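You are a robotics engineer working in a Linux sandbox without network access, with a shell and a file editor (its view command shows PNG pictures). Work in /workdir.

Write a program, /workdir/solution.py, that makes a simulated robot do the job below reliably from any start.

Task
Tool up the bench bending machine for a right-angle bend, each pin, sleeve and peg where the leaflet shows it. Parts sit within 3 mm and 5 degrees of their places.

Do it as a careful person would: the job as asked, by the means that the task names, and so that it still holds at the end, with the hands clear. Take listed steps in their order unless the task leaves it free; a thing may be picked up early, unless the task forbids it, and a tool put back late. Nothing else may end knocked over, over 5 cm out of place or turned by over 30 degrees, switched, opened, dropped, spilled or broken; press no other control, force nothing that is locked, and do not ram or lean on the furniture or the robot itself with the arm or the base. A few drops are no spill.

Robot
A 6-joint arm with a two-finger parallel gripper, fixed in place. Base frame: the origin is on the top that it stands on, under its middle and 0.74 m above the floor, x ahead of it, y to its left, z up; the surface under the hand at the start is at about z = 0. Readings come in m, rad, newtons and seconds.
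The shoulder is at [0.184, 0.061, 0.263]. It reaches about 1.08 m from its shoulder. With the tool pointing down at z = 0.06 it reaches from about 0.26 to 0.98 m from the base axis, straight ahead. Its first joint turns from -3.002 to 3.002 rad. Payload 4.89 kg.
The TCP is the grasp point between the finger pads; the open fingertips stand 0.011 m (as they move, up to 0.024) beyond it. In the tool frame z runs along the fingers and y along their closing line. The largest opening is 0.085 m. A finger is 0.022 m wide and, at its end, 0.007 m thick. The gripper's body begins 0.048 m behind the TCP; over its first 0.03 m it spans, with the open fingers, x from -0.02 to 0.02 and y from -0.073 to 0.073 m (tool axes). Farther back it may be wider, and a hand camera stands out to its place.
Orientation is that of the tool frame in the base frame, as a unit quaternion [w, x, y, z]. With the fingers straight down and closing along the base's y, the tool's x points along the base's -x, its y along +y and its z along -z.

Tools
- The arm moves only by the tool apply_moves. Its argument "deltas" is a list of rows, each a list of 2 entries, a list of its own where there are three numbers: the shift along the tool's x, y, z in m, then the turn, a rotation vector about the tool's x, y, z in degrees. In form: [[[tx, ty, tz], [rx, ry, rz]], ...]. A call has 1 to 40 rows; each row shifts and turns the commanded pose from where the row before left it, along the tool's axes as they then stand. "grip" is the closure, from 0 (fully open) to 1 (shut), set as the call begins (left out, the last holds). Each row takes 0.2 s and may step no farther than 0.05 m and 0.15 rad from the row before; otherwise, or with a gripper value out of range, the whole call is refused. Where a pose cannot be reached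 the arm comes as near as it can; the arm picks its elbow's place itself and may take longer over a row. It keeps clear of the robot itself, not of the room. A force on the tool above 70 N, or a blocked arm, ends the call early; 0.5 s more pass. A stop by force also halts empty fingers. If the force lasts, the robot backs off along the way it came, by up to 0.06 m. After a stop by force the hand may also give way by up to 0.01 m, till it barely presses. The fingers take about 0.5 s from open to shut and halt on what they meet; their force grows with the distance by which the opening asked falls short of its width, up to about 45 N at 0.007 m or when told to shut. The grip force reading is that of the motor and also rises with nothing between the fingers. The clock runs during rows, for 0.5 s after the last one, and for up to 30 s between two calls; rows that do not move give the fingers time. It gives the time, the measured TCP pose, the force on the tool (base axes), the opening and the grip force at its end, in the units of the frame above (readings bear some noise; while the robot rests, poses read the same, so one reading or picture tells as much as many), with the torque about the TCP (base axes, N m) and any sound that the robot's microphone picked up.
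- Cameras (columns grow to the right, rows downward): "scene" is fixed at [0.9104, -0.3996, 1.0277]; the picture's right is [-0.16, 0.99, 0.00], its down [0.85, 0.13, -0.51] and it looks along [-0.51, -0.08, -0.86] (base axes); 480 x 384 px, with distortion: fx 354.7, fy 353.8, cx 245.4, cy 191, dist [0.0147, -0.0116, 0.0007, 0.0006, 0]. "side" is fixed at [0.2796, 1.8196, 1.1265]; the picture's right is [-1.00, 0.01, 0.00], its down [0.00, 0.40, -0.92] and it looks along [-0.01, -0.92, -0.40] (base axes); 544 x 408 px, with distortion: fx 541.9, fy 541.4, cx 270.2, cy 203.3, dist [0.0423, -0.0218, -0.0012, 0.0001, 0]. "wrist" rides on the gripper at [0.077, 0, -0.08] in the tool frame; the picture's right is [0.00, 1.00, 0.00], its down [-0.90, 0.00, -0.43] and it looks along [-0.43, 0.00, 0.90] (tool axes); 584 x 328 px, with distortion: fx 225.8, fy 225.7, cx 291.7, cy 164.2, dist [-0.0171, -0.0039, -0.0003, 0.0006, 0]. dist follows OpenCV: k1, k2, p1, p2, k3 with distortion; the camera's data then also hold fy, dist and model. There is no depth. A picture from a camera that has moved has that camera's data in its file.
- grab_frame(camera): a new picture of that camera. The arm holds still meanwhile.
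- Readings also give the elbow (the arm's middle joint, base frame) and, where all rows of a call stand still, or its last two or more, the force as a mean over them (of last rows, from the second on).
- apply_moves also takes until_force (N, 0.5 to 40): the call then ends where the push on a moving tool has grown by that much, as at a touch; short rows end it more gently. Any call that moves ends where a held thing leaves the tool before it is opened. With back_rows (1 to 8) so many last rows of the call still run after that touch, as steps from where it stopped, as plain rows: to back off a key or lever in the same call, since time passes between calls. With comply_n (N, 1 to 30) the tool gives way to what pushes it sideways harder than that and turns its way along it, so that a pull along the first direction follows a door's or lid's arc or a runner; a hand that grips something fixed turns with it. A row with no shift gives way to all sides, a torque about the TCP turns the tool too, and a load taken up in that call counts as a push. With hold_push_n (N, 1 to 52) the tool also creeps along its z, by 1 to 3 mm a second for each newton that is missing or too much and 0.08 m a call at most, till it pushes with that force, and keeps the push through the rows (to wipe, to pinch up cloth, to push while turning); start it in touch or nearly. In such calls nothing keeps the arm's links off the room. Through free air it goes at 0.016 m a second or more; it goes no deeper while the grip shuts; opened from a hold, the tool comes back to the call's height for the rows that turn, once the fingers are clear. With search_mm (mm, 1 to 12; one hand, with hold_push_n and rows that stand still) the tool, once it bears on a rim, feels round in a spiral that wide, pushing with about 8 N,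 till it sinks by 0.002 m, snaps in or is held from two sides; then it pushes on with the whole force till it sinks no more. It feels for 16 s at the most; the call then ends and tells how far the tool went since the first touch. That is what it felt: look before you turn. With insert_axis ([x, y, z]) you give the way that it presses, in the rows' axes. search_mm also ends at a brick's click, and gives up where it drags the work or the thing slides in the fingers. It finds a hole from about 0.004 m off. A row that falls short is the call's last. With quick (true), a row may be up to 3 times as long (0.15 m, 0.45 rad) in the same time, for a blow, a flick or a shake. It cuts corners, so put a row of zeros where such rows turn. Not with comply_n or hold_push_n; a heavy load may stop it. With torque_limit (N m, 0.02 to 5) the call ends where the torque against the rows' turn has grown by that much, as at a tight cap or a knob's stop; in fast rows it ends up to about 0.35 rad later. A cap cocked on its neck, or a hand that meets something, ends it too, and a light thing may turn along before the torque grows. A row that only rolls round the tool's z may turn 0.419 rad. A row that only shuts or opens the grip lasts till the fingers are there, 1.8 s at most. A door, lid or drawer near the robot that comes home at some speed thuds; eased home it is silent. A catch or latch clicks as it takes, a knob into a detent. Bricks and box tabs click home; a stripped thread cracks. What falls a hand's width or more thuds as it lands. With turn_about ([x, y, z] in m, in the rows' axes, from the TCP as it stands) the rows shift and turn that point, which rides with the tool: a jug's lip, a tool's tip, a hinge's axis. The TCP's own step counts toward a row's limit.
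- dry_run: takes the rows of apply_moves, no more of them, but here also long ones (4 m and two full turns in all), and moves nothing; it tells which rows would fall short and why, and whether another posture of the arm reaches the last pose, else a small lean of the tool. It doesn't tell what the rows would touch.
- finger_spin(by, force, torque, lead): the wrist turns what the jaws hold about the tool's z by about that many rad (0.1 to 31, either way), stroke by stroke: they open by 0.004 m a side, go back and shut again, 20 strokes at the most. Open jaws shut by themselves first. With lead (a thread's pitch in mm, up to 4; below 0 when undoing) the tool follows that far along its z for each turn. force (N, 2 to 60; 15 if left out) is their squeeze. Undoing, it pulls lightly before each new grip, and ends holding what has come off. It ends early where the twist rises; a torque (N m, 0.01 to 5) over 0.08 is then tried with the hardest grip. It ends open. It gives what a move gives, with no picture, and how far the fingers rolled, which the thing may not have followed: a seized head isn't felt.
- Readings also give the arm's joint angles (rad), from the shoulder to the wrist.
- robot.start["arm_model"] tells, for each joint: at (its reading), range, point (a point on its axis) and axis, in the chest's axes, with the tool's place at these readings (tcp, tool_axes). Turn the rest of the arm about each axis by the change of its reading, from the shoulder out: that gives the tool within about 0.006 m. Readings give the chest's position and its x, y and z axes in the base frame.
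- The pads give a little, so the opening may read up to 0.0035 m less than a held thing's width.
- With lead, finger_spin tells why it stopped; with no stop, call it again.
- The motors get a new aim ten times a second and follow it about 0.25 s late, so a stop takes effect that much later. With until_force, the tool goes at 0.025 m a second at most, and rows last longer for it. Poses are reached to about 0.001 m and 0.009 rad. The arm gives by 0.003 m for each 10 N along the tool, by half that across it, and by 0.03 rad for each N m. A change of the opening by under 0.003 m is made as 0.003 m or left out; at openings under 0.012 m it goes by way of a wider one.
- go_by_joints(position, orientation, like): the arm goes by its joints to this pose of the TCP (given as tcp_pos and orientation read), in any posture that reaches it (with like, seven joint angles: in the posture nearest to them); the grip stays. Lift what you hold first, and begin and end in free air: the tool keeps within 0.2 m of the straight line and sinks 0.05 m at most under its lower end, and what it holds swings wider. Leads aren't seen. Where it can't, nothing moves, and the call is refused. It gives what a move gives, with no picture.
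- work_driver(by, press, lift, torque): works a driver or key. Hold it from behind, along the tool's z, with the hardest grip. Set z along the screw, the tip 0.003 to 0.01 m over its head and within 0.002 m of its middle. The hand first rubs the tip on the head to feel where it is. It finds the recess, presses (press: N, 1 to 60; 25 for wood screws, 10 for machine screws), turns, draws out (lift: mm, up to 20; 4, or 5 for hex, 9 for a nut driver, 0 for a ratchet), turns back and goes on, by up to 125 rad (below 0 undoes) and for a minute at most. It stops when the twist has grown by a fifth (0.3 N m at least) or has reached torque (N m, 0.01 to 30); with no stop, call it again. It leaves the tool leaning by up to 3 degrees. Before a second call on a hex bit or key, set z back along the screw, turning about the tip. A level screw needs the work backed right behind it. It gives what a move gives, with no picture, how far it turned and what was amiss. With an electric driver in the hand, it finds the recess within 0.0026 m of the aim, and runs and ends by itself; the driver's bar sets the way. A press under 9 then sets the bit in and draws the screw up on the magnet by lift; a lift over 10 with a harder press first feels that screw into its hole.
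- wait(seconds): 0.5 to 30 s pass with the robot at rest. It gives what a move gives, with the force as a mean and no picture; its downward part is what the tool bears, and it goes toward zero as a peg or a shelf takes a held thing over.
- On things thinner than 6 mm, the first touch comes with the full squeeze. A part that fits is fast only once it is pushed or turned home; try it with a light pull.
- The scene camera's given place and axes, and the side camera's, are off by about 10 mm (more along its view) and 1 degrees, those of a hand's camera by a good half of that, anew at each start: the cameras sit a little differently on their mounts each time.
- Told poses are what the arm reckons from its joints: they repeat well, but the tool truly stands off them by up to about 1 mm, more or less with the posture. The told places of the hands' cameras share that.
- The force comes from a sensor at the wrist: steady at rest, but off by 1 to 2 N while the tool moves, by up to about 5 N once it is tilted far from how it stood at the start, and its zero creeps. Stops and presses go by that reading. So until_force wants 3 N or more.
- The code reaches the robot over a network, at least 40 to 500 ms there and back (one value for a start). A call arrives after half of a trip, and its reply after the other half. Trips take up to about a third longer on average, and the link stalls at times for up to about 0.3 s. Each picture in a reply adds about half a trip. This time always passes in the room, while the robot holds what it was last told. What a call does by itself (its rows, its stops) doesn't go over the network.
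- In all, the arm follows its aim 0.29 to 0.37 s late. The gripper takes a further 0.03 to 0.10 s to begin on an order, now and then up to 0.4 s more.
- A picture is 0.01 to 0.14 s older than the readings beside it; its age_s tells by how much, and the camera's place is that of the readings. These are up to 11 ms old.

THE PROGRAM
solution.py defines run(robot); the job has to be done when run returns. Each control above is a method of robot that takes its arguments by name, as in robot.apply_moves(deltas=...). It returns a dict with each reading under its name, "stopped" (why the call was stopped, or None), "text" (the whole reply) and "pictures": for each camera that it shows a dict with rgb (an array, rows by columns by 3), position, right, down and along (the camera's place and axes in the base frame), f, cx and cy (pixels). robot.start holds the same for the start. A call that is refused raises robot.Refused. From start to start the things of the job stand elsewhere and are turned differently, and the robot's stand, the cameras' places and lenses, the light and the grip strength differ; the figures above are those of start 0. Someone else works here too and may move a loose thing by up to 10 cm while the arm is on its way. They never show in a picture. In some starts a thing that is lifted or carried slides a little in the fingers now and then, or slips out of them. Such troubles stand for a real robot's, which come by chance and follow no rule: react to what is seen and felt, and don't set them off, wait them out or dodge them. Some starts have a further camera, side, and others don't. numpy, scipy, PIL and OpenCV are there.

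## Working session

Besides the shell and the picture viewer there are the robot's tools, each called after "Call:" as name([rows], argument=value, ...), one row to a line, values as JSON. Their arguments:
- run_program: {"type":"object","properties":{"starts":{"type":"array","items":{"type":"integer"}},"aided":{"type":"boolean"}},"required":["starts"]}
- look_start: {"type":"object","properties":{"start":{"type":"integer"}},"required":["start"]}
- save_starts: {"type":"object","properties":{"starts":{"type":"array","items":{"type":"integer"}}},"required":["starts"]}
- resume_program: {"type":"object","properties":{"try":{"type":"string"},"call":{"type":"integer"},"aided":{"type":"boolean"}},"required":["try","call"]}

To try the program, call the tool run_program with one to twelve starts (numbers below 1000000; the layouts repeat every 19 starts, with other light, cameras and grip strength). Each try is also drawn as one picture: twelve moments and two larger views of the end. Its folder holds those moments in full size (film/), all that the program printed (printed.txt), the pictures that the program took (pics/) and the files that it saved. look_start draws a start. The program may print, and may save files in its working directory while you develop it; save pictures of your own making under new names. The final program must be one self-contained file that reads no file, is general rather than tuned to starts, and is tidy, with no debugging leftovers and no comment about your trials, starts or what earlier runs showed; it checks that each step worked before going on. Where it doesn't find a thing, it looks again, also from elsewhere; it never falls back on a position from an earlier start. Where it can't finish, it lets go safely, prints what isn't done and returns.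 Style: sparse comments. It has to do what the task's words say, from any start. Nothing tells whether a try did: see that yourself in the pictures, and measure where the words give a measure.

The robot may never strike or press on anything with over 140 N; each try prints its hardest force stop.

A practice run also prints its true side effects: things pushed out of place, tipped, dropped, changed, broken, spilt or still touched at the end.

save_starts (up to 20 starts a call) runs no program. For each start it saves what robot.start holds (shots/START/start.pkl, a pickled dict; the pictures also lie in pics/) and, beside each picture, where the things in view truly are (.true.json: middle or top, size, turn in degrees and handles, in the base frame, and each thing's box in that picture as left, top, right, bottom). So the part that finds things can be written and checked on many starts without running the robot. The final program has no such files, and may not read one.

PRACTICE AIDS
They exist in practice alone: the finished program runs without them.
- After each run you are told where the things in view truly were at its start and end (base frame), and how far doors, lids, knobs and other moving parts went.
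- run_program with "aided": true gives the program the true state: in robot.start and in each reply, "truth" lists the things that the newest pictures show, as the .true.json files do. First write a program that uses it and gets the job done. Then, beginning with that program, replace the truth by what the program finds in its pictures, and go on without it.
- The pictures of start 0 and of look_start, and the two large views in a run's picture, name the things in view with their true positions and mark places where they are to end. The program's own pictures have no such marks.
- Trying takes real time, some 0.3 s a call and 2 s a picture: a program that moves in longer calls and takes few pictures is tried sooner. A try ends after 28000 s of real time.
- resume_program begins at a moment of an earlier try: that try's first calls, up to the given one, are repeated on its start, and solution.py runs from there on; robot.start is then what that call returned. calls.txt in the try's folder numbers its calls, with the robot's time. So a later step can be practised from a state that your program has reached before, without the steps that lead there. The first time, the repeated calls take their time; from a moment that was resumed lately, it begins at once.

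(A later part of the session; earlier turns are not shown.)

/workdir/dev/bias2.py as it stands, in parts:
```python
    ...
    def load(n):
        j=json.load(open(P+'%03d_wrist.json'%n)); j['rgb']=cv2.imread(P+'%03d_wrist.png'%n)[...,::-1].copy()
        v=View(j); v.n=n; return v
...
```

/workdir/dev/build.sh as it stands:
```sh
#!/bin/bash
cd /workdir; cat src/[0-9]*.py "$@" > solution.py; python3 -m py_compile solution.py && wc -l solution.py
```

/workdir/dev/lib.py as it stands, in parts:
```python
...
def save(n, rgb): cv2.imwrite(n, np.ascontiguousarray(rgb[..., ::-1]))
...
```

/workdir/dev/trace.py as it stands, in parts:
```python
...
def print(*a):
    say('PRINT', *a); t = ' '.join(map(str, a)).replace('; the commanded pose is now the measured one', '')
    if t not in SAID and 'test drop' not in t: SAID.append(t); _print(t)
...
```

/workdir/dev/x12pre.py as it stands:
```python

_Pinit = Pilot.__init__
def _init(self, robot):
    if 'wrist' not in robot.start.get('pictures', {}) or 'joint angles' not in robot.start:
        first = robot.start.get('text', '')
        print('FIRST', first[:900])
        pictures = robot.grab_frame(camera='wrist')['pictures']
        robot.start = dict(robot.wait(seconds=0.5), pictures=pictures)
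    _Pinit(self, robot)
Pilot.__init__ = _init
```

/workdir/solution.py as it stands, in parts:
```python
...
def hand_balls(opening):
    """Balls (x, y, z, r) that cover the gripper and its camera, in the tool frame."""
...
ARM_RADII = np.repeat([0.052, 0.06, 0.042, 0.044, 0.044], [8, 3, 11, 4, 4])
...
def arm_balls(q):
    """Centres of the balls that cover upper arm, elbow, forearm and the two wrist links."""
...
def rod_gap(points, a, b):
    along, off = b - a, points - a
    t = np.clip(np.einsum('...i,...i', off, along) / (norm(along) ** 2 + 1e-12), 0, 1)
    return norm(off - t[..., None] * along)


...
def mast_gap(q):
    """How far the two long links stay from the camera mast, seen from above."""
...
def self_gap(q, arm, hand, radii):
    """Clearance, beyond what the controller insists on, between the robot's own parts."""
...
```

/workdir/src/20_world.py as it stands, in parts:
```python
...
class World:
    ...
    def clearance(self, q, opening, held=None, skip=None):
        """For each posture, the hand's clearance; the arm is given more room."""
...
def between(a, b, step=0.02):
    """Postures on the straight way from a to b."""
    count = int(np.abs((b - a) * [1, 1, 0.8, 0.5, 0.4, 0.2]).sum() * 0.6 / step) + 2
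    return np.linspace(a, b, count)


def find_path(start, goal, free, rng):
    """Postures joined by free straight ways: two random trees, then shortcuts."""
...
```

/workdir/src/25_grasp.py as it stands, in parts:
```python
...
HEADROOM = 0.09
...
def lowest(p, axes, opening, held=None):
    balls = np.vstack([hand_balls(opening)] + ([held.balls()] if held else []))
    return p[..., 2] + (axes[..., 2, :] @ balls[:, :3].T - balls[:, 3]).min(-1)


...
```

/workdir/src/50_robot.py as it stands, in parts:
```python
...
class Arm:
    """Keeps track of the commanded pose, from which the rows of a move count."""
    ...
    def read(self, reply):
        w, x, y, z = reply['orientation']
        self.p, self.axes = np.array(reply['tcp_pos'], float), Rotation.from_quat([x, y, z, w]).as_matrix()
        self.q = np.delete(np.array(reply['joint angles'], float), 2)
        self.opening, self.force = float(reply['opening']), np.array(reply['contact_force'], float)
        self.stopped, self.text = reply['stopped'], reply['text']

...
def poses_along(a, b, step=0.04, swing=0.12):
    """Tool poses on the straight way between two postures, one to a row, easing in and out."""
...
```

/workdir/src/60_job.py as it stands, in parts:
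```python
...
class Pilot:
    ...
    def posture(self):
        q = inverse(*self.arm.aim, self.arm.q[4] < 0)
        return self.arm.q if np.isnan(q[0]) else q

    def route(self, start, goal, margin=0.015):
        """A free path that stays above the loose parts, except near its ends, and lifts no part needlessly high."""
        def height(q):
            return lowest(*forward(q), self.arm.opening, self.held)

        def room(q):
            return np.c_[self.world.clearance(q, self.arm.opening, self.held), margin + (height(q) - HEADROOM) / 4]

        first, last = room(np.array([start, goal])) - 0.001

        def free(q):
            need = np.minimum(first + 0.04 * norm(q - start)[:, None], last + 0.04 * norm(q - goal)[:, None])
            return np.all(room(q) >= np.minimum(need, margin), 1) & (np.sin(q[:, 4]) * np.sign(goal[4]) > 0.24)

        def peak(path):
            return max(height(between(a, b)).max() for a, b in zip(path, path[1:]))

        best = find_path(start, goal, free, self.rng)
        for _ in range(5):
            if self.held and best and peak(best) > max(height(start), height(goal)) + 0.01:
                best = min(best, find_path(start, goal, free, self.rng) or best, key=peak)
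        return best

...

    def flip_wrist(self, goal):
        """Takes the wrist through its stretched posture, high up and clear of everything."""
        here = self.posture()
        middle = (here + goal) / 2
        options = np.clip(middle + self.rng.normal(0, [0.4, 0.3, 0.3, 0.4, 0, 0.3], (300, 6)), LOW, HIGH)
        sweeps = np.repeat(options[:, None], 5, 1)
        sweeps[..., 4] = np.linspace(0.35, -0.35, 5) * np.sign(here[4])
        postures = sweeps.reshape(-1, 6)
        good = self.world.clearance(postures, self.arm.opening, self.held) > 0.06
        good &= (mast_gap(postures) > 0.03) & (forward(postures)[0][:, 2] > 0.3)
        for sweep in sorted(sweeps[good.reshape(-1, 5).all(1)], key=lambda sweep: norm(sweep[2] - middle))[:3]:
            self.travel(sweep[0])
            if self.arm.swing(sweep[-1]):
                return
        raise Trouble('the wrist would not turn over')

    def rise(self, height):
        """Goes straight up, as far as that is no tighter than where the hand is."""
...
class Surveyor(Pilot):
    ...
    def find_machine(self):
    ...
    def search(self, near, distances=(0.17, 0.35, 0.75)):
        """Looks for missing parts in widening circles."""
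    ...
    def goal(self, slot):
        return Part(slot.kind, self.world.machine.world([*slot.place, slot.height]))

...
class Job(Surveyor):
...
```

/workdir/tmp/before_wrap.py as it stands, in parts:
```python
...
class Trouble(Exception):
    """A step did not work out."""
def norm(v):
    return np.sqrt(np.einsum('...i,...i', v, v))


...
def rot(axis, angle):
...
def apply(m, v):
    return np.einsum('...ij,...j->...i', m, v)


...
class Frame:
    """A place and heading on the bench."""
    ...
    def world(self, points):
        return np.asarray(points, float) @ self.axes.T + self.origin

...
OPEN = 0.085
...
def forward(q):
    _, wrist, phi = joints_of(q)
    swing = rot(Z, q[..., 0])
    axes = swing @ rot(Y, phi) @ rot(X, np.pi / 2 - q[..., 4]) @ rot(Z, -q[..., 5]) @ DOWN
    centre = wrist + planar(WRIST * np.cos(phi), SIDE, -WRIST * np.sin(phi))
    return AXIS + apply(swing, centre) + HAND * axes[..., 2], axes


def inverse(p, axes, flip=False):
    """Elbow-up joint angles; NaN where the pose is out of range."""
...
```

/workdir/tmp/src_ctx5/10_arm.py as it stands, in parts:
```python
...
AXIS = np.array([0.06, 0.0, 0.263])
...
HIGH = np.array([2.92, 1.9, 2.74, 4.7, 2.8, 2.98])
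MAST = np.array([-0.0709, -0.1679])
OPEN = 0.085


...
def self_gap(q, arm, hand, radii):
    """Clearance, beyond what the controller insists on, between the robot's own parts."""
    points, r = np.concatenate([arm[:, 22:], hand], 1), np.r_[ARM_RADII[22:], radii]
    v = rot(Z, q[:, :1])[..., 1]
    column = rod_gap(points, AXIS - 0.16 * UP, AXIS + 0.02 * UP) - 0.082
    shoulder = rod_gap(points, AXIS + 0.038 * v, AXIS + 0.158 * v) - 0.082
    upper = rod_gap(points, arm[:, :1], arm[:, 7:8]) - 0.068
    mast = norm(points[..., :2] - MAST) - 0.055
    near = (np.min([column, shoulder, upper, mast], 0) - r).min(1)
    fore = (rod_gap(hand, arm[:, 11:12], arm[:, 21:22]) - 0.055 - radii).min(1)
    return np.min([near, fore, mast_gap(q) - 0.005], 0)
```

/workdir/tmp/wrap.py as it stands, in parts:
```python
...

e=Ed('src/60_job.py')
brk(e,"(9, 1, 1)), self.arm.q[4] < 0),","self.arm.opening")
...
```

Call:
resume_program(try="047_start114006", call=24)

```text
start 114006: the program ran to its end; ended at 61 s after 4 calls; force stops 0; side effects: none; picture: runs/048_start114006/film.png
truly, at the start (base frame, m): hardened pin middle [0.496, -0.531, 0.039], turned -68.0 degrees; large former middle [-0.072, -0.34, 0.015], turned 10.0 degrees; hardened pin middle [0.422, -0.424, 0.039], turned 159.0 degrees; bright roller middle [0.229, -0.346, 0.015], turned -112.0 degrees; hardened pin middle [0.403, -0.776, 0.039], turned -126.0 degrees; stop sleeve middle [-0.146, -0.264, 0.019], turned 145.0 degrees; angle peg middle [0.238, -0.748, 0.03], turned 140.0 degrees
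truly, at the end (base frame, m): hardened pin middle [0.496, -0.531, 0.039], turned -68.0 degrees; large former middle [-0.072, -0.34, 0.015], turned 10.0 degrees; hardened pin middle [0.422, -0.424, 0.039], turned 159.0 degrees; bright roller middle [0.229, -0.346, 0.015], turned -112.0 degrees; hardened pin middle [0.403, -0.776, 0.039], turned -126.0 degrees; stop sleeve middle [-0.146, -0.264, 0.019], turned 145.0 degrees; angle peg middle [0.238, -0.748, 0.03], turned 140.0 degrees; pin holder middle [0.276, -0.743, 0.014], turned 140.0 degrees
FIRST time_s: 54.8
tcp_pos: [0.1389, -0.1909, 0.3512]
orientation: [-0.051, -0.647, 0.756, -0.082]
contact_force: [0.1, 0.1, 0.9]
wrist_torque: [0.03, 0.01, -0.01]
opening: 0.0851
grasp_force: 0.0
joint angles: [-2.086, -1.11, 0.0, 2.365, 1.408, 1.452, 2.791]
elbow: [0.2539, 0.3279, 0.452]
joints allow a turn about the tool's z of: [0.175, -5.76]
chest position: [0.0, -0.0002, 0.2629]
chest axes: [[1.0, 0.0, 0.0], [0.0, 1.0, 0.0], [0.0, 0.0, 1.0]]
time_s: 56.2
tcp_pos: [0.1387, -0.1911, 0.3512]
orientation: [-0.052, -0.647, 0.756, -0.082]
contact_force: [-0.3, 0.4, 0.7]
mean force: [-0.16, 0.41, 0.8]
wrist_torque: [-0.01, -0.04, 0.0]
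opening: 0.0851
grasp_force: 0.1
joint angles: [-2.084, -1.11, 0.0, 2.367, 1.41, 1.454, 2.794]
elbow: [0.253, 0.3281, 0.4521]
chest position: [0.0, -0.0002, 0.2629]
chest axes: [[1.0, 0.0, 0.0], [0.0, 1.0, 0.0], [0.0, 0.0, 1.0]]
[-2.084 -1.11   2.367  1.41   1.454  2.794] [-2.086 -1.111  2.366  1.41   1.452  2.791]
[array([-2.086, -1.111,  2.366,  1.41 ,  1.452,  2.791]), array([-1.806, -0.741,  2.155,  1.516,  1.551,  2.556]), array([-1.692, -0.574,  2.076,  1.571,  1.588,  2.443]), array([-1.26 ,  0.089,  1.799,  1.806,  1.716,  1.98 ])]
every row is in reach
True time_s: 61.0
tcp_pos: [0.3035, -0.4367, 0.3165]
orientation: [-0.014, 0.995, -0.048, -0.082]
contact_force: [-0.5, -0.2, 0.1]
wrist_torque: [0.02, -0.05, 0.0]
opening: 0.0851
grasp_force: 0.2
joint angles: [-1.262, 0.091, 0.0, 1.798, 1.803, 1.714, 1.981]
elbow: [0.0779, -0.0339, 0.686]
joints allow a turn about the tool's z of: [1.047, -4.887]
chest position: [0.0, -0.0002, 0.2629]
chest axes: [[1.0, 0.0, 0.0], [0.0, 1.0, 0.0], [0.0, 0.0, 1.0]]
```

Call:
resume_program(try="047_start114006", call=26)

```text
start 114006: the program ran to its end; ended at 87 s after 4 calls; force stops 0; side effects: none; picture: runs/049_start114006/film.png
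truly, at the start (base frame, m): hardened pin middle [0.496, -0.531, 0.039], turned -68.0 degrees; large former middle [-0.072, -0.34, 0.015], turned 10.0 degrees; hardened pin middle [0.422, -0.424, 0.039], turned 159.0 degrees; bright roller middle [0.229, -0.346, 0.015], turned -112.0 degrees; hardened pin middle [0.403, -0.776, 0.039], turned -126.0 degrees; stop sleeve middle [-0.146, -0.264, 0.019], turned 145.0 degrees; angle peg middle [0.238, -0.748, 0.03], turned 140.0 degrees
truly, at the end (base frame, m): hardened pin middle [0.496, -0.531, 0.039], turned -68.0 degrees; large former middle [-0.072, -0.34, 0.015], turned 10.0 degrees; hardened pin middle [0.422, -0.424, 0.039], turned 159.0 degrees; bright roller middle [0.229, -0.346, 0.015], turned -112.0 degrees; hardened pin middle [0.403, -0.776, 0.039], turned -126.0 degrees; stop sleeve middle [-0.146, -0.264, 0.019], turned 145.0 degrees; angle peg middle [0.238, -0.748, 0.03], turned 140.0 degrees
FIRST time_s: 84.4
tcp_pos: [0.1207, -0.3536, 0.7346]
orientation: [0.262, 0.803, -0.536, 0.001]
contact_force: [0.5, 0.8, 0.6]
wrist_torque: [-0.03, 0.03, 0.02]
opening: 0.0851
grasp_force: 0.0
joint angles: [-1.593, -0.365, 0.0, 1.279, 1.374, 1.845, 2.662]
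elbow: [0.0699, 0.1509, 0.66]
out of reach, approached as far as the arm can: row 15 (row 15: the arm would meet the robot's body; short by 0.036 m and 0.052 rad)
joints allow a turn about the tool's z of: [0.349, -5.585]
chest position: [0.0, -0.0002, 0.2629]
chest axes: [[1.0, 0.0, 0.0], [0.0, 1.0, 0.0], [0.0, 0.0, 1.0]]
time_s: 85.8
tcp_pos: [0.1207, -0.3534, 0.7347]
orientation: [0.262, 0.803, -0.536, 0.001]
contact_force: [0.6, 0.9, 0.7]
mean force: [0.48, 0.92, 0.53]
wrist_torque: [-0.04, 0.06, 0.0]
opening: 0.0851
grasp_force: 0.0
joint angles: [-1.593, -0.365, 0.0, 1.279, 1.375, 1.845, 2.662]
elbow: [0.0699, 0.1509, 0.66]
chest position: [0.0, -0.0002, 0.2629]
chest axes: [[1.0, 0.0, 0.0], [0.0, 1.0, 0.0], [0.0, 0.0, 1.0]]
[-1.593 -0.365  1.279  1.375  1.845  2.662] [-1.594 -0.365  1.28   1.375  1.843  2.661]
[array([-1.594, -0.365,  1.28 ,  1.375,  1.843,  2.661]), array([-1.26 ,  0.089,  1.799,  1.806,  1.716,  1.98 ])]
would fall short: row 1, 2, 3, 4, 5, 6, 7, 8, 9, 10, 11, 12, 13, 14 (row 1: the arm would meet the robot's body; short by 0.014 m and 0.035 rad; another posture of the arm reaches the last pose)
False time_s: 87.0
tcp_pos: [0.1205, -0.3545, 0.7336]
orientation: [0.262, 0.803, -0.536, 0.001]
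contact_force: [0.3, 1.0, 0.5]
wrist_torque: [-0.06, 0.03, 0.03]
opening: 0.0851
grasp_force: 0.1
joint angles: [-1.593, -0.365, 0.0, 1.283, 1.379, 1.843, 2.662]
elbow: [0.0711, 0.1509, 0.6598]
out of reach, approached as far as the arm can: row 1 (row 1: the arm would meet the robot's body; short by 0.014 m and 0.035 rad)
joints allow a turn about the tool's z of: [0.349, -5.585]
chest position: [0.0, -0.0002, 0.2629]
chest axes: [[1.0, 0.0, 0.0], [0.0, 1.0, 0.0], [0.0, 0.0, 1.0]]
```

```bash
cd /workdir && cat runs/047_start114006/pics/000_scene.json; echo; cat runs/047_start114006/pics/000_side.json; echo; python3 -c "
from PIL import Image
a=Image.open('runs/047_start114006/pics/000_side.png');b=Image.open('start0/pics/000_side.png')
c=Image.new('RGB',(a.width+b.width,max(a.height,b.height)));c.paste(a,(0,0));c.paste(b,(a.width,0));c.resize((int(c.width*1.5),int(c.height*1.5))).save('tmp/sides.png')"
```

```text
{"position": [-0.4874, -0.1922, 0.8611], "right": [-0.1888, -0.982, 0.0], "down": [-0.7538, 0.1449, -0.6409], "along": [0.6294, -0.121, -0.7676], "f": 336.7, "cx": 245.4, "cy": 191.0, "fy": 335.7, "dist": [0.0147, -0.0116, 0.0007, 0.0006, 0], "model": "radial", "age_s": 0.025}
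{"position": [0.1629, 1.0019, 0.7194], "right": [-0.9977, -0.0685, 0.0], "down": [-0.0244, 0.3549, -0.9346], "along": [0.064, -0.9324, -0.3557], "f": 541.4, "cx": 270.2, "cy": 203.3, "fy": 540.9, "dist": [0.0423, -0.0218, -0.0012, 0.0001, 0], "model": "radial", "age_s": 0.023}
```

View /workdir/tmp/sides.png

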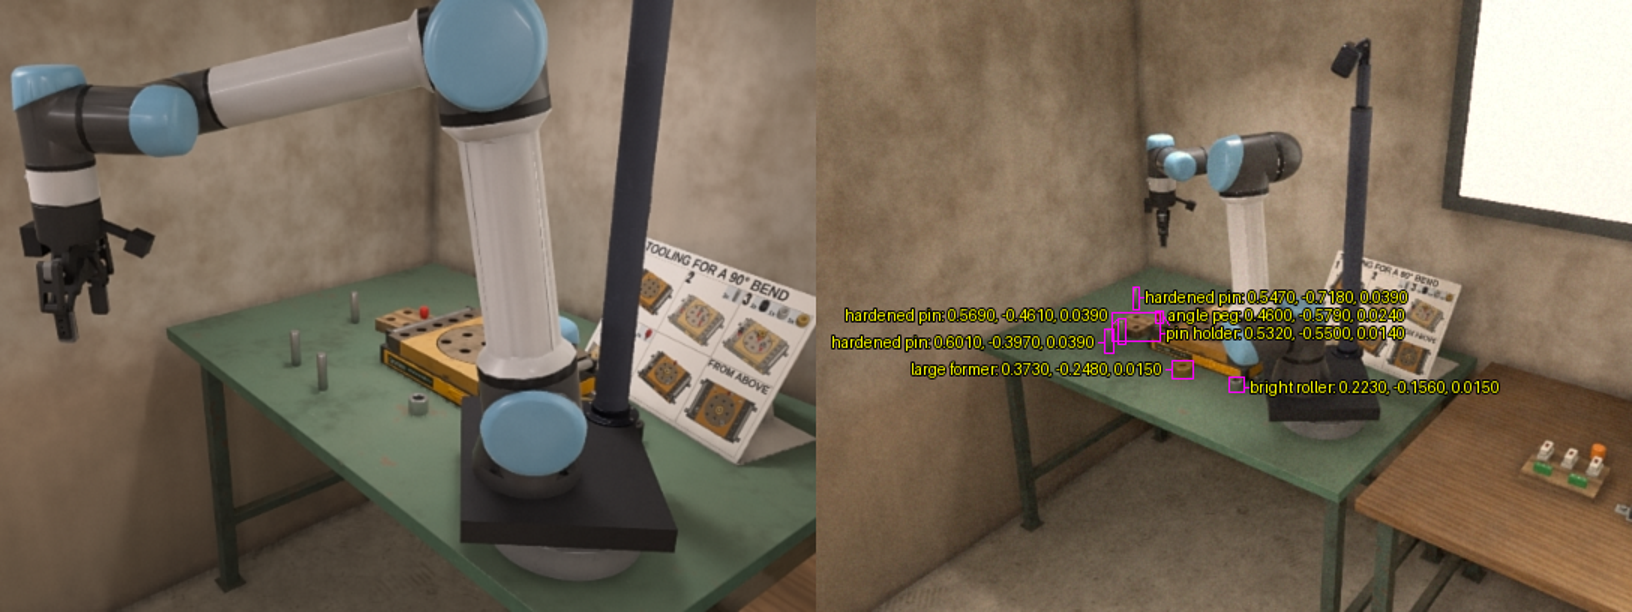

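```bash
cd /workdir && grep -h "REACH" runs/*/log.txt 2>/dev/null | wc -l; ls runs/*/log.txt | wc -l; grep -H "REACH" runs/*/log.txt | tail -20 | cut -c1-200
python3 - <<'E'
s=open('src/60_job.py').read()
old=s[s.index("    def route(self, start, goal"):s.index("    def flip_wrist(")]
new='''    def route(self, start, goal, barred, margin=0.015):
        """A free path that stays above the loose parts, except near its ends, and lifts no part needlessly high."""
        def height(q):
            return lowest(*forward(q), self.arm.opening, self.held)

        def room(q):
            return np.column_stack(
                [self.world.clearance(q, self.arm.opening, self.held), margin + (height(q) - HEADROOM) / 4]
                + [margin + norm((q - posture)[:, :3]) - 0.25 for posture in barred])

        first, last = room(np.array([start, goal])) - 0.001

        def free(q):
            need = np.minimum(first + 0.04 * norm(q - start)[:, None], last + 0.04 * norm(q - goal)[:, None])
            return np.all(room(q) >= np.minimum(need, margin), 1) & (np.sin(q[:, 4]) * np.sign(goal[4]) > 0.24)

        def peak(path):
            return max(height(between(a, b)).max() for a, b in zip(path, path[1:]))

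        best = find_path(start, goal, free, self.rng)
        for _ in range(5):
            if self.held and best and peak(best) > max(height(start), height(goal)) + 0.01:
                best = min(best, find_path(start, goal, free, self.rng) or best, key=peak)
        return best

    def travel(self, goal):
        """Goes to a posture; where the controller bars the way, the arm backs off and goes round."""
        arm, barred = self.arm, []
        if goal[4] * arm.q[4] < 0:
            self.flip_wrist(goal)
        for _ in range(4):
            path = self.route(self.posture(), goal, barred)
            if path is None:
                self.rise(0.04)
                continue
            poses = [arm.aim] + [pose for a, b in zip(path, path[1:]) for pose in poses_along(a, b)]
            if arm.follow(poses[1:]):
                return
            if not arm.stopped:
                reached = np.argmin([norm(p - arm.p) for p, _ in poses[:-1]])
                barred.append(np.nan_to_num(inverse(*poses[reached + 1], goal[4] < 0)))
                arm.follow(poses[max(reached - 1, 0)::-1][:4])
            if arm.stopped:
                raise Trouble('stopped on the way: %s' % arm.stopped)
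        raise Trouble('no way there')

'''
open('src/60_job.py','w').write(s.replace(old,new))
E
cat > dev/x12.py <<'E'


np.set_printoptions(precision=3, suppress=True, linewidth=170)
_f = Arm.follow
def follow(self, poses, *a, **k):
    r = _f(self, poses, *a, **k); print('follow', len(poses), r, self.q); return r
Arm.follow = follow
def run(robot):
    job = Job(robot); arm = job.arm
    job.world = World(Frame(0.100, -0.507, np.arctan2(-583 + 507, 14 - 100) - np.pi / 2)); job.world.ceiling = 0.265
    for k in range(3):
        try:
            job.travel(np.array([-1.26, 0.089, 1.799, 1.806, 1.716, 1.98])); print('there'); break
        except Trouble as t: print(t)
E
sed -i "s/print('FIRST', first\[:900\])/pass/" dev/x12pre.py; dev/build.sh dev/x12pre.py dev/x12.py
```

```text
164
68
runs/024_start67/log.txt:1191    follow stopped [144.  123.4 185.6] REACH [ 0.386 -0.515  2.594  1.644  1.784 -0.682]
runs/024_start67/log.txt:1193    follow stopped [144.  123.4 185.6] REACH [ 0.386 -0.515  2.594  1.644  1.784 -0.682]
runs/024_start67/log.txt:1330    follow stopped [192.4  14.5 219.4] REACH [-0.253 -0.586  2.552  1.539  1.937  2.555]
runs/024_start67/log.txt:1331    follow stopped [192.4  14.5 219.4] REACH [-0.257 -0.585  2.55   1.538  1.936  2.56 ]
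runs/024_start67/log.txt:1333    follow stopped [192.4  14.6 219.4] REACH [-0.257 -0.585  2.55   1.538  1.936  2.56 ]
runs/024_start67/log.txt:1500    follow stopped [208.1  50.4 184.1] REACH [-0.349 -0.367  2.536  1.581  1.719 -0.869]
runs/024_start67/log.txt:1501    follow stopped [208.2  50.3 184.1] REACH [-0.349 -0.367  2.536  1.581  1.719 -0.869]
runs/024_start67/log.txt:1503    follow stopped [208.2  50.3 184.1] REACH [-0.349 -0.367  2.536  1.581  1.719 -0.869]
runs/024_start67/log.txt:1504    follow stopped [207.7  51.2 184.1] REACH [-0.339 -0.367  2.536  1.583  1.723 -0.871]
runs/024_start67/log.txt:1506    follow stopped [207.7  51.2 184.1] REACH [-0.339 -0.367  2.536  1.583  1.723 -0.871]
runs/024_start67/log.txt:1507    follow stopped [207.7  51.2 184.1] REACH [-0.339 -0.367  2.536  1.583  1.723 -0.871]
runs/024_start67/log.txt:2134    follow stopped [180.4  42.7 240.2] REACH [-0.014 -0.6    2.503  1.44   1.951  2.583]
runs/024_start67/log.txt:2135    follow stopped [180.4  42.6 240.3] REACH [-0.014 -0.6    2.503  1.44   1.951  2.583]
runs/024_start67/log.txt:2137    follow stopped [180.4  42.6 240.3] REACH [-0.014 -0.6    2.503  1.44   1.951  2.583]
runs/025_start53/log.txt:2114    follow stopped [177.7  -2.3 166.5] REACH [-0.627 -0.478  2.653  1.649  1.852  2.7  ]
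runs/025_start53/log.txt:2118    follow stopped [177.   -0.7 166.3] REACH [-0.614 -0.469  2.651  1.644  1.852  2.707]
runs/025_start53/log.txt:2120    follow stopped [177.   -0.7 166.4] REACH [-0.614 -0.469  2.651  1.644  1.852  2.707]
runs/025_start53/log.txt:2122    follow stopped [177.   -0.7 166.4] REACH [-0.614 -0.469  2.651  1.644  1.852  2.707]
runs/025_start53/log.txt:2124    follow stopped [177.   -0.7 166.4] REACH [-0.614 -0.469  2.651  1.644  1.852  2.707]
runs/025_start53/log.txt:2126    follow stopped [177.   -0.7 166.4] REACH [-0.614 -0.469  2.651  1.644  1.852  2.707]
1945 solution.py
```

Call:
resume_program(try="047_start114006", call=26)

```text
start 114006: the program ran to its end; ended at 92 s after 5 calls; force stops 0; side effects: none; picture: runs/050_start114006/film.png
truly, at the start (base frame, m): hardened pin middle [0.496, -0.531, 0.039], turned -68.0 degrees; large former middle [-0.072, -0.34, 0.015], turned 10.0 degrees; hardened pin middle [0.422, -0.424, 0.039], turned 159.0 degrees; bright roller middle [0.229, -0.346, 0.015], turned -112.0 degrees; hardened pin middle [0.403, -0.776, 0.039], turned -126.0 degrees; stop sleeve middle [-0.146, -0.264, 0.019], turned 145.0 degrees; angle peg middle [0.238, -0.748, 0.03], turned 140.0 degrees
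truly, at the end (base frame, m): hardened pin middle [0.496, -0.531, 0.039], turned -68.0 degrees; large former middle [-0.072, -0.34, 0.015], turned 10.0 degrees; hardened pin middle [0.422, -0.424, 0.039], turned 159.0 degrees; bright roller middle [0.229, -0.346, 0.015], turned -112.0 degrees; hardened pin middle [0.403, -0.776, 0.039], turned -126.0 degrees; stop sleeve middle [-0.146, -0.264, 0.019], turned 145.0 degrees; angle peg middle [0.238, -0.748, 0.03], turned 140.0 degrees; pin holder middle [0.276, -0.743, 0.014], turned 140.0 degrees
follow 14 False [-1.593 -0.365  1.283  1.379  1.843  2.662]
follow 1 True [-1.593 -0.365  1.279  1.375  1.845  2.662]
follow 17 True [-1.257  0.089  1.798  1.801  1.716  1.984]
there
```

```bash
cd /workdir && cat > dev/x13.py <<'E'


import pickle, re
np.set_printoptions(precision=3, suppress=True, linewidth=170)
def run(robot):
    job = Job(robot); arm = job.arm; rng = np.random.default_rng(int(abs(arm.p[0]) * 1e4))
    job.find_machine(); w = job.world
    job.travel(np.array([-1.0, 0.089, 1.6, 1.7, 1.57, 0.0]))
    w.ceiling = 0; out = []; n = 0
    while n < 500:
        q = rng.uniform([-2.5, -1.3, 0.35, -0.5, 0.4, -2.9], [1.0, 1.2, 2.74, 3.8, 2.7, 2.9])
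        if w.clearance(q, OPEN)[0] < 0.005: continue
        path = job.route(job.posture(), q, [])
        if not path: continue
        poses = [pose for a, b in zip(path, path[1:]) for pose in poses_along(a, b)]
        rows = arm.rows(poses, 0.045, 0.14)
        if len(rows) != len(poses): continue
        n += 1
        t = robot.dry_run(deltas=rows[:40])['text']
        qs = np.array([inverse(*p) for p in poses[:40]])
        m = re.search(r'\(row (\d+): (.*)', t)
        out.append((qs, int(m.group(1)) if m else 0, m.group(2) if m else t))
    pickle.dump(out, open('dry.pkl', 'wb')); print(sum(o[1] > 0 for o in out), 'of', len(out))
E
dev/build.sh dev/x13.py
```

```text
1944 solution.py
```

Call:
run_program(starts=[5,0,9], aided=true)

```text
start 5: the program ran to its end; ended at 81 s after 504 calls; force stops 0; side effects: none; picture: runs/051_start5/film.png
truly, at the start (base frame, m): hardened pin middle [0.478, -0.712, 0.039], turned 42.0 degrees; large former middle [-0.132, -0.297, 0.015], turned -39.0 degrees; hardened pin middle [0.464, -0.596, 0.039], turned -103.0 degrees; bright roller middle [0.106, -0.234, 0.015], turned -132.0 degrees; hardened pin middle [0.471, -0.643, 0.039], turned 142.0 degrees; stop sleeve middle [-0.08, -0.371, 0.019], turned 89.0 degrees; angle peg middle [0.393, -0.53, 0.024], turned -25.0 degrees
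truly, at the end (base frame, m): hardened pin middle [0.478, -0.712, 0.039], turned 42.0 degrees; large former middle [-0.132, -0.297, 0.015], turned -39.0 degrees; hardened pin middle [0.464, -0.596, 0.039], turned -103.0 degrees; bright roller middle [0.106, -0.234, 0.015], turned -132.0 degrees; hardened pin middle [0.471, -0.643, 0.039], turned 142.0 degrees; stop sleeve middle [-0.08, -0.371, 0.019], turned 89.0 degrees; angle peg middle [0.393, -0.53, 0.024], turned -25.0 degrees
14 of 500

start 0: the program ran to its end; ended at 89 s after 504 calls; force stops 0; side effects: none; picture: runs/051_start0/film.png
truly, at the start (base frame, m): hardened pin middle [0.601, -0.397, 0.039], turned -174.0 degrees; large former middle [0.373, -0.248, 0.015], turned 109.0 degrees; hardened pin middle [0.569, -0.461, 0.039], turned -77.0 degrees; bright roller middle [0.223, -0.156, 0.015], turned -180.0 degrees; hardened pin middle [0.547, -0.718, 0.039], turned -24.0 degrees; stop sleeve middle [0.023, -0.245, 0.019], turned -180.0 degrees; angle peg middle [0.46, -0.579, 0.024], turned 99.0 degrees; pin holder middle [0.532, -0.55, 0.014], turned 142.0 degrees
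truly, at the end (base frame, m): hardened pin middle [0.601, -0.397, 0.039], turned -174.0 degrees; large former middle [0.373, -0.248, 0.015], turned 109.0 degrees; hardened pin middle [0.569, -0.461, 0.039], turned -77.0 degrees; bright roller middle [0.223, -0.156, 0.015], turned -180.0 degrees; hardened pin middle [0.547, -0.718, 0.039], turned -24.0 degrees; stop sleeve middle [0.023, -0.245, 0.019], turned -180.0 degrees; angle peg middle [0.46, -0.579, 0.024], turned 99.0 degrees; pin holder middle [0.532, -0.55, 0.014], turned 142.0 degrees
21 of 500

start 9: the program ran to its end; ended at 154 s after 504 calls; force stops 0; side effects: none; picture: runs/051_start9/film.png
truly, at the start (base frame, m): hardened pin middle [0.583, -0.701, 0.039], turned 40.0 degrees; large former middle [-0.009, -0.323, 0.015], turned -123.0 degrees; hardened pin middle [0.48, -0.46, 0.039], turned 18.0 degrees; bright roller middle [0.282, -0.262, 0.015], turned -152.0 degrees; hardened pin middle [0.435, -0.758, 0.039], turned 110.0 degrees; stop sleeve middle [-0.129, -0.381, 0.019], turned -10.0 degrees; angle peg middle [0.501, -0.558, 0.024], turned 56.0 degrees
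truly, at the end (base frame, m): hardened pin middle [0.583, -0.701, 0.039], turned 40.0 degrees; large former middle [-0.009, -0.323, 0.015], turned -123.0 degrees; hardened pin middle [0.48, -0.46, 0.039], turned 18.0 degrees; bright roller middle [0.282, -0.262, 0.015], turned -152.0 degrees; hardened pin middle [0.435, -0.758, 0.039], turned 110.0 degrees; stop sleeve middle [-0.129, -0.381, 0.019], turned -10.0 degrees; angle peg middle [0.501, -0.558, 0.024], turned 56.0 degrees
24 of 500
```

```bash
cd /workdir && dev/build.sh && cat > dev/dry.py <<'E'
import sys, glob, pickle; sys.path.insert(0,'/workdir')
from solution import *
np.set_printoptions(precision=3, suppress=True, linewidth=190)
D=[o for f in glob.glob('runs/%s*/dry.pkl'%sys.argv[1]) for o in pickle.load(open(f,'rb'))]
H=np.array([-0.025,-0.168,0.89])
def gaps(q):
    q=np.atleast_2d(q); p,A=forward(q); b=hand_balls(OPEN); arm=arm_balls(q); hand=np.einsum('nij,kj->nki',A,b[:,:3])+p[:,None]
    head=np.minimum((norm(arm-H)-ARM_RADII).min(1),(norm(hand-H)-b[:,3]).min(1))
    return self_gap(q,arm,hand,b[:,3]),head,mast_gap(q),arm[:,:,2].max(1)
bad=[(qs[r-1],t) for qs,r,t in D if r]
for q,t in sorted(bad,key=lambda b:gaps(b[0])[1][0]): print(q,np.ravel(gaps(q)),t[:70])
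good=np.vstack([qs[:r-1] if r else qs for qs,r,t in D]); g=gaps(good); print(len(good), np.sort(g[1])[:30]); print(set(t[:60] for qs,r,t in D if not r))
E
python3 dev/dry.py 051
```

```text
1921 solution.py
[-1.587 -0.257  1.164  1.196  1.704  0.5  ] [0.02  0.036 0.051 0.947] the arm would meet the robot's body; short by 0.034 m and 0.087 rad; a
[nan nan nan nan nan nan] [nan nan nan nan] the arm would meet the robot's body; short by 0.025 m and 0.07 rad; an
[-1.662 -0.367  1.357  1.369  1.393 -0.278] [0.003 0.014 0.048 0.916] the arm would meet the robot's body; short by 0.04 m and 0.07 rad; ano
[-1.84  -0.363  0.711  0.57   2.212 -1.245] [0.    0.021 0.153 1.053] the arm would meet the robot's body; short by 0.02 m and 0.07 rad; ano
[-1.63  -0.367  1.394  0.94   1.474 -1.971] [0.009 0.024 0.05  0.864] the arm would meet the robot's body; short by 0.021 m and 0.087 rad; a
[-1.604 -0.401  1.379  1.836  1.515 -0.637] [0.014 0.025 0.061 0.956] the arm would meet the robot's body; short by 0.037 m and 0.07 rad; an
[-1.614 -0.353  1.234  3.047  0.552  0.528] [0.013 0.026 0.059 1.002] the arm would meet the robot's body; short by 0.019 m and 0.07 rad; an
[-1.597 -0.31   1.293  1.54   1.707 -0.202] [0.017 0.029 0.05  0.943] the arm would meet the robot's body; short by 0.028 m and 0.052 rad; n
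[-1.585 -0.397  1.401  1.166  1.094 -0.356] [0.016 0.03  0.06  0.883] the arm would meet the robot's body; short by 0.014 m and 0.017 rad; a
[-1.599 -0.429  1.371  0.767  1.673  0.187] [0.018 0.03  0.063 0.882] the arm would meet the robot's body; short by 0.034 m and 0.07 rad; an
[-1.636 -0.388  1.452  2.67   1.008 -1.759] [0.008 0.031 0.049 0.957] the arm would meet the robot's body; short by 0.018 m and 0.087 rad; a
[-1.612 -0.37   1.427  1.589  1.138 -0.553] [0.013 0.033 0.051 0.908] the arm would meet the robot's body; short by 0.023 m and 0.052 rad; a
[-1.686 -0.454  1.516  2.697  1.568  0.19 ] [0.002 0.034 0.047 0.946] the arm would meet the robot's body; short by 0.035 m and 0.087 rad; a
[-1.595 -0.314  1.338  2.824  1.37   1.201] [0.019 0.034 0.05  0.978] the arm would meet the robot's body; short by 0.029 m and 0.07 rad; an
[-1.666 -0.47   1.494  1.114  1.015  0.874] [0.009 0.034 0.053 0.856] the arm would meet the robot's body; short by 0.018 m and 0.105 rad; a
[-1.595 -0.321  1.355  0.685  1.415  1.818] [0.019 0.035 0.05  0.87 ] the arm would meet the robot's body; short by 0.017 m and 0.122 rad; a
[-1.517 -0.325  1.244  2.529  2.027 -0.999] [0.027 0.039 0.065 1.014] the arm would meet the robot's body; short by 0.04 m and 0.087 rad; an
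[-1.588 -0.242  1.177  0.411  1.238 -1.949] [0.024 0.04  0.05  0.914] the arm would meet the robot's body; short by 0.026 m and 0.087 rad; a
[-1.541 -0.314  1.327  1.337  1.419  0.399] [0.029 0.042 0.058 0.91 ] the arm would meet the robot's body; short by 0.008 m and 0.017 rad; a
[-1.491 -0.721  1.484  1.838  2.563  1.476] [0.01  0.045 0.147 0.962] the arm would meet the robot's body; short by 0.025 m and 0.087 rad; a
[-1.556 -0.256  1.273  2.242  1.759 -0.356] [0.035 0.052 0.055 0.984] the arm would meet the robot's body; short by 0.009 m and 0.017 rad; a
[-1.748 -0.177  1.314  0.223  0.749 -2.681] [0.02  0.06  0.025 0.854] the arm would meet the robot's body; short by 0.018 m and 0.122 rad; n
[nan nan nan nan nan nan] [nan nan nan nan] the arm would meet the robot's body; short by 0.014 m and 0.017 rad; a
[-1.777  0.185  0.472  2.732  1.531  0.138] [0.037 0.03  0.042 1.087] the arm would meet the robot's body; short by 0.029 m and 0.07 rad; no
[-1.582 -0.295  1.286  2.192  2.184  0.944] [0.022 0.035 0.052 0.987] the arm would meet the robot's body; short by 0.032 m and 0.105 rad; a
[-1.531 -0.345  1.301  2.1    1.954  0.871] [0.026 0.036 0.063 0.989] the arm would meet the robot's body; short by 0.037 m and 0.105 rad; a
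[-1.57  -0.307  1.311  1.047  1.091 -0.727] [0.024 0.037 0.054 0.883] the arm would meet the robot's body; short by 0.01 m and 0.017 rad; an
[-1.636 -0.414  1.497  1.93   1.849  0.745] [0.008 0.038 0.052 0.918] the arm would meet the robot's body; short by 0.027 m and 0.105 rad; a
[-1.889  0.047  0.925  0.613  1.091 -0.302] [0.018 0.041 0.023 0.912] the arm would meet the robot's body; short by 0.039 m and 0.105 rad; n
[-1.524 -0.316  1.296  1.645  1.604  0.825] [0.031 0.041 0.061 0.953] the arm would meet the robot's body; short by 0.015 m and 0.052 rad; a
[-1.697 -0.804  1.593  1.974  2.153  0.356] [0.008 0.042 0.162 0.936] the arm would meet the robot's body; short by 0.021 m and 0.052 rad; a
[-1.646 -0.483  1.545  2.795  1.755 -0.338] [0.011 0.045 0.055 0.939] the arm would meet the robot's body; short by 0.006 m and 0.017 rad; a
[-1.597 -0.734  1.42   1.364  2.444  1.332] [0.012 0.047 0.17  0.951] the arm would meet the robot's body; short by 0.004 m and 0.017 rad; a
[-1.712 -0.497  1.614  1.293  1.485  1.124] [0.    0.055 0.044 0.828] the arm would meet the robot's body; short by 0.013 m and 0.07 rad; an
[-1.74  -0.515  1.619  2.143  0.438 -1.707] [0.001 0.055 0.042 0.904] the arm would meet the robot's body; short by 0.007 m and 0.035 rad; n
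[-1.732 -0.548  1.619  1.753  1.054  0.227] [0.011 0.061 0.05  0.883] the arm would meet the robot's body; short by 0.012 m and 0.035 rad; a
[-1.669 -0.035  1.051  2.91   1.242 -0.93 ] [0.053 0.062 0.058 0.999] the arm would meet the robot's body; short by 0.019 m and 0.07 rad; no
[-1.849 -0.578  1.617  1.24   0.92  -0.6  ] [0.014 0.066 0.048 0.84 ] the arm would meet the robot's body; short by 0.028 m and 0.105 rad; a
[ 0.244 -0.384  0.653 -0.262  2.553 -0.732] [-0.05   0.094  0.062  1.04 ] the arm would meet the robot's body; short by 0.018 m and 0.052 rad; n
[-0.95  -0.928  1.902  2.264  2.589 -1.93 ] [0.01  0.123 0.15  0.844] the arm would meet the robot's body; short by 0.025 m and 0.052 rad; a
[-0.436 -0.436  0.881 -0.282  1.969 -1.489] [-0.03   0.161  0.129  1.009] the arm would meet the robot's body; short by 0.015 m and 0.052 rad; a
[-0.176 -0.081  0.713  2.266  2.582  1.031] [0.009 0.19  0.138 1.113] the arm would meet the robot's body; short by 0.03 m and 0.087 rad; an
[ 0.558 -0.145  1.072  0.384  2.656 -1.295] [0.001 0.198 0.069 0.924] the arm would meet the robot's body; short by 0.014 m and 0.035 rad; a
[ 0.514 -0.753  1.818  2.87   1.25   0.826] [0.016 0.198 0.021 0.87 ] the arm would meet the robot's body; short by 0.007 m and 0.017 rad; a
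[-1.445 -1.052  1.919  0.9    2.77   1.619] [0.001 0.21  0.193 0.731] the arm would meet the robot's body; short by 0.007 m and 0.017 rad; n
[-0.851  0.303  1.1    1.705  2.586 -2.342] [0.009 0.24  0.162 0.767] the arm would meet the robot's body; short by 0.006 m and 0.052 rad; n
[-0.039  0.204  1.384  3.393  2.637  1.189] [0.005 0.269 0.189 0.779] the arm would meet the robot's body; short by 0.02 m and 0.105 rad; no
[-1.283 -0.226  2.592  1.443  2.628 -2.367] [0.006 0.289 0.095 0.677] the arm would meet the robot's body; short by 0.013 m and 0.122 rad; n
[-0.751 -0.489  2.263  2.053  2.579 -2.194] [0.01  0.31  0.154 0.638] the arm would meet the robot's body; short by 0.007 m and 0.07 rad; no
[ 0.248  0.389  1.235  1.275  2.651 -1.777] [0.006 0.342 0.254 0.656] the arm would meet the robot's body; short by 0.009 m and 0.035 rad; n
[ 0.486 -0.908  2.642  1.393  2.653 -1.772] [0.006 0.365 0.039 0.525] the arm would meet the robot's body; short by 0.004 m and 0.07 rad; no
[0.637 0.417 1.332 2.721 2.586 0.752] [0.01  0.369 0.225 0.673] the arm would meet the robot's body; short by 0.037 m and 0.052 rad; n
[-0.31   0.876  0.42   0.17   2.308 -2.378] [0.001 0.483 0.288 0.65 ] the arm would meet the robot's body; short by 0.007 m and 0.087 rad; n
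[nan nan nan nan nan nan] [nan nan nan nan] the arm would meet the robot's body; short by 0.016 m and 0.035 rad; a
[nan nan nan nan nan nan] [nan nan nan nan] the arm would meet the robot's body; short by 0.011 m and 0.052 rad; n
[ 0.608 -1.222  2.71   1.906  0.542  0.908] [0.009 0.429 0.014 0.485] the arm would meet the robot's body; short by 0.011 m and 0.017 rad; a
[0.835 0.559 1.466 2.06  2.555 1.153] [0.012 0.432 0.204 0.623] the arm would meet the robot's body; short by 0.01 m and 0.017 rad; no
[nan nan nan nan nan nan] [nan nan nan nan] the arm would meet the robot's body; short by 0.025 m and 0.07 rad; no
[nan nan nan nan nan nan] [nan nan nan nan] the arm would meet the robot's body; short by 0.017 m and 0.052 rad; a
37245 [0.027 0.029 0.031 0.033 0.033 0.034 0.034 0.035 0.036 0.036 0.037 0.037 0.037 0.038 0.038 0.038 0.038 0.038 0.038 0.039 0.04  0.04  0.04  0.04  0.04  0.04  0.04  0.04  0.04  0.04 ]
{'every row is in reach'}
```

```bash
cd /workdir && cat > dev/dry2.py <<'E'
import sys, glob, pickle; sys.path.insert(0,'/workdir')
from solution import *
np.set_printoptions(precision=3, suppress=True, linewidth=190)
D=[o for f in glob.glob('runs/%s*/dry.pkl'%sys.argv[1]) for o in pickle.load(open(f,'rb'))]
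bad=np.array([qs[r-1] for qs,r,t in D if r]); print([qs[r-2] for qs,r,t in D if r and np.isnan(qs[r-1,0])]); bad=bad[~np.isnan(bad[:,0])]
good=np.vstack([qs[:r-1] if r else qs for qs,r,t in D]); good=good[~np.isnan(good[:,0])]
b=hand_balls(OPEN); R=np.r_[ARM_RADII,b[:,3]]
def balls(q):
    p,A=forward(q); return np.concatenate([arm_balls(q),np.einsum('nij,kj->nki',A,b[:,:3])+p[:,None]],1)
B,G=balls(bad),balls(good); H=np.array([-0.025,-0.168,0.89])
gap=lambda P,H:(norm(P-H)-R).min(1)
hb=gap(B,H)<0.08; Gn=G[gap(G,H)<0.15]; res=[]
for x in np.arange(-0.05,0.03,0.01):
  for y in np.arange(-0.21,-0.13,0.01):
    for z in np.arange(0.84,0.94,0.01):
        h=np.array([x,y,z]); r=gap(B[hb],h).max(); res.append(((gap(Gn,h)<r).sum(),x,y,z,r))
print(np.array(sorted(res)[:8]))
def fore(P): 
    g=rod_gap(P[:,30:],P[:,11:12],P[:,21:22])-0.055-b[:,3]; return g.min(1), g.argmin(1)
f,k=fore(B[~hb]); print(np.c_[bad[~hb],f,b[k]]); fg,kg=fore(G); print([(t,(fg<t).sum()) for t in (0.004,0.008,0.012,0.016,0.02,0.03)], np.median(fg))
E
python3 dev/dry2.py 051
```

```text
[array([-1.01 , -0.372,  0.876,  2.228,  2.419,  1.594]), array([nan, nan, nan, nan, nan, nan]), array([nan, nan, nan, nan, nan, nan]), array([nan, nan, nan, nan, nan, nan]), array([nan, nan, nan, nan, nan, nan]), array([nan, nan, nan, nan, nan, nan])]
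[[ 94.     -0.04   -0.17    0.87    0.063]
 [ 97.     -0.05   -0.17    0.87    0.071]
 [ 98.     -0.05   -0.18    0.86    0.071]
 [120.     -0.03   -0.17    0.86    0.056]
 [121.     -0.04   -0.18    0.86    0.065]
 [122.     -0.04   -0.17    0.86    0.064]
 [122.     -0.03   -0.17    0.87    0.057]
 [124.     -0.02   -0.17    0.86    0.048]]
[[-0.31   0.876  0.42   0.17   2.308 -2.378  0.001 -0.005  0.057 -0.085  0.016]
 [-0.176 -0.081  0.713  2.266  2.582  1.031  0.009 -0.005 -0.057 -0.085  0.016]
 [-1.283 -0.226  2.592  1.443  2.628 -2.367  0.006 -0.005  0.057 -0.085  0.016]
 [ 0.514 -0.753  1.818  2.87   1.25   0.826  0.062  0.     0.    -0.26   0.041]
 [ 0.486 -0.908  2.642  1.393  2.653 -1.772  0.006  0.005  0.057 -0.085  0.016]
 [-0.039  0.204  1.384  3.393  2.637  1.189  0.005 -0.005 -0.057 -0.085  0.016]
 [-0.751 -0.489  2.263  2.053  2.579 -2.194  0.01  -0.005  0.057 -0.085  0.016]
 [ 0.637  0.417  1.332  2.721  2.586  0.752  0.01   0.005 -0.057 -0.085  0.016]
 [ 0.558 -0.145  1.072  0.384  2.656 -1.295  0.001  0.005  0.057 -0.085  0.016]
 [ 0.835  0.559  1.466  2.06   2.555  1.153  0.012 -0.005 -0.057 -0.085  0.016]
 [-0.95  -0.928  1.902  2.264  2.589 -1.93   0.01   0.005  0.057 -0.085  0.016]
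 [-0.436 -0.436  0.881 -0.282  1.969 -1.489 -0.03   0.01   0.044  0.01   0.001]
 [ 0.244 -0.384  0.653 -0.262  2.553 -0.732 -0.05   0.005  0.059 -0.063  0.015]
 [-0.851  0.303  1.1    1.705  2.586 -2.342  0.009 -0.005  0.057 -0.085  0.016]
 [-1.445 -1.052  1.919  0.9    2.77   1.619  0.001 -0.005 -0.057 -0.085  0.016]
 [ 0.608 -1.222  2.71   1.906  0.542  0.908  0.054  0.     0.    -0.26   0.041]
 [ 0.248  0.389  1.235  1.275  2.651 -1.777  0.006  0.005  0.057 -0.085  0.016]]
[(0.004, np.int64(321)), (0.008, np.int64(439)), (0.012, np.int64(605)), (0.016, np.int64(795)), (0.02, np.int64(1014)), (0.03, np.int64(1745))] 0.06333211010590134
```

```bash
cd /workdir && python3 - <<'E'
s=open('src/10_arm.py').read()
s=s.replace('''MAST = np.array([-0.0709, -0.1679])
''','''MAST = np.array([-0.0709, -0.1679])
MAST_HEAD = np.array([-0.04, -0.17, 0.87])
''',1)
old=s[s.index("    fore = (rod_gap(hand"):]
new='''    fore = (rod_gap(hand, arm[:, 11:12], arm[:, 21:22]) - 0.068 - radii).min(1)
    head = (norm(np.concatenate([arm, hand], 1) - MAST_HEAD) - 0.075 - np.r_[ARM_RADII, radii]).min(1)
    ahead = apply(rot(Z, -q[:, 0]), arm[:, -1] - AXIS)[:, 0] - 0.06  # the wrist must not pass over the base
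    return np.min([near, fore, head, ahead, mast_gap(q) - 0.005], 0)


'''
open('src/10_arm.py','w').write(s.replace(old,new))
E
dev/build.sh dev/x13.py; sed -n 1,60p dev/plans.py; sed -n 1,60p dev/anywhere.py; nproc
```

```text
1947 solution.py
exec(open('dev/lib.py').read())
W=pickle.load(open('tmp/worlds.pkl','rb'))
for s in range(19):
    w=true_world(Frame(*W[s][0]),W[s][1]); out=[]; rng=np.random.default_rng(0)
    for slot in SETUP:
        goal=Part(slot.kind,w.machine.world([*slot.place,slot.height]))
        L=[p for p in w.parts if p.kind is slot.kind and p.centre[2]<.06]
        if not L: out.append('-'); continue
        p=min(L,key=lambda part:-w.gap(part.centre[None]+0.03*UP,part)[0]); o=''
        for it in range(3):
            st=next(plan_steps(w,p,goal,slot.depth,rng),None)
            if not st: o+='STUCK'; break
            o+='%.1f%s>'%(st[1].cost+st[2].cost,'F'*int(st[1].entry[4]<0)); w.parts.remove(p); p=st[0]; w.parts.append(p)
            if p is goal: break
        out.append(o)
    print(s,' '.join(out),flush=True)
exec(open('/workdir/dev/lib.py').read())
W=pickle.load(open('tmp/worlds.pkl','rb'))
def case(n):
    rng=np.random.default_rng(n)
    while True:
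        s=rng.integers(19); w=true_world(Frame(*W[s][0]),W[s][1]); G=lambda sl: Part(sl.kind,w.machine.world([*sl.place,sl.height]))
        if not w.leaflet or not w.holder or len(w.parts)!=7: continue
        k=rng.integers(7); slot=SETUP[k]
        for sl in SETUP[:k+1]:
            old=[p for p in w.parts if p.kind is sl.kind and p.centre[2]<.06][0]; w.parts.remove(old)
            if sl is not slot: w.parts.append(G(sl))
        goal=G(slot); up=rng.random()<.35
        c=old.centre+(goal.centre-old.centre)*rng.random()+rng.normal(0,.05 if up else .14,3); a=rng.uniform(0,6.28)
        l=w.machine.local(c)[:2]
        if (l<np.array(BENCH[0])+.02).any() or (l>np.array(BENCH[1])-.02).any() or plate_gap(c*[1,1,0]+.08*UP)<0: continue
        p=Part(slot.kind,c,-UP if up else [np.cos(a),np.sin(a),0]); h=float(w.height(c)); h=0 if h<.003 else TOP if abs(h-TOP)<.003 else None
        if h is None: continue
        p.centre[2]=h+(p.half if up else p.radius); b=p.balls(); b[:,2]+=.004
        if (w.gap(b[:,:3],None,-1)-b[:,3]).min()>.003: w.parts.append(p); return s,w,p,goal,slot
if __name__=='__main__':
    from collections import Counter; C=Counter()
    for n in eval(sys.argv[1]):
        s,w,p,goal,slot=case(n); rng=np.random.default_rng(0); res=''; t=time.time(); p0=fmt(p); l=w.machine.local(p.centre); tries=1
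        for it in range(6):
            st=list(itertools.islice(plan_steps(w,p,goal,slot.depth,rng),1+tries)); tries=0
            if not st:
                res+='x'
                if res.count('x')>1: break
                continue
            st=st[-1]
            if st[0] is goal: res+='G'; break
            res+='u' if st[0].upright() else 'l'; w.parts.remove(p); p=st[0]; w.parts.append(p)
        C[res]+=1
        if res[-1]!='G' or len(res)>3: print(n,s,res,p0,(l*1000).round(),'%.0fs'%(time.time()-t),flush=True)
    print(sorted(C.items()))
2
```

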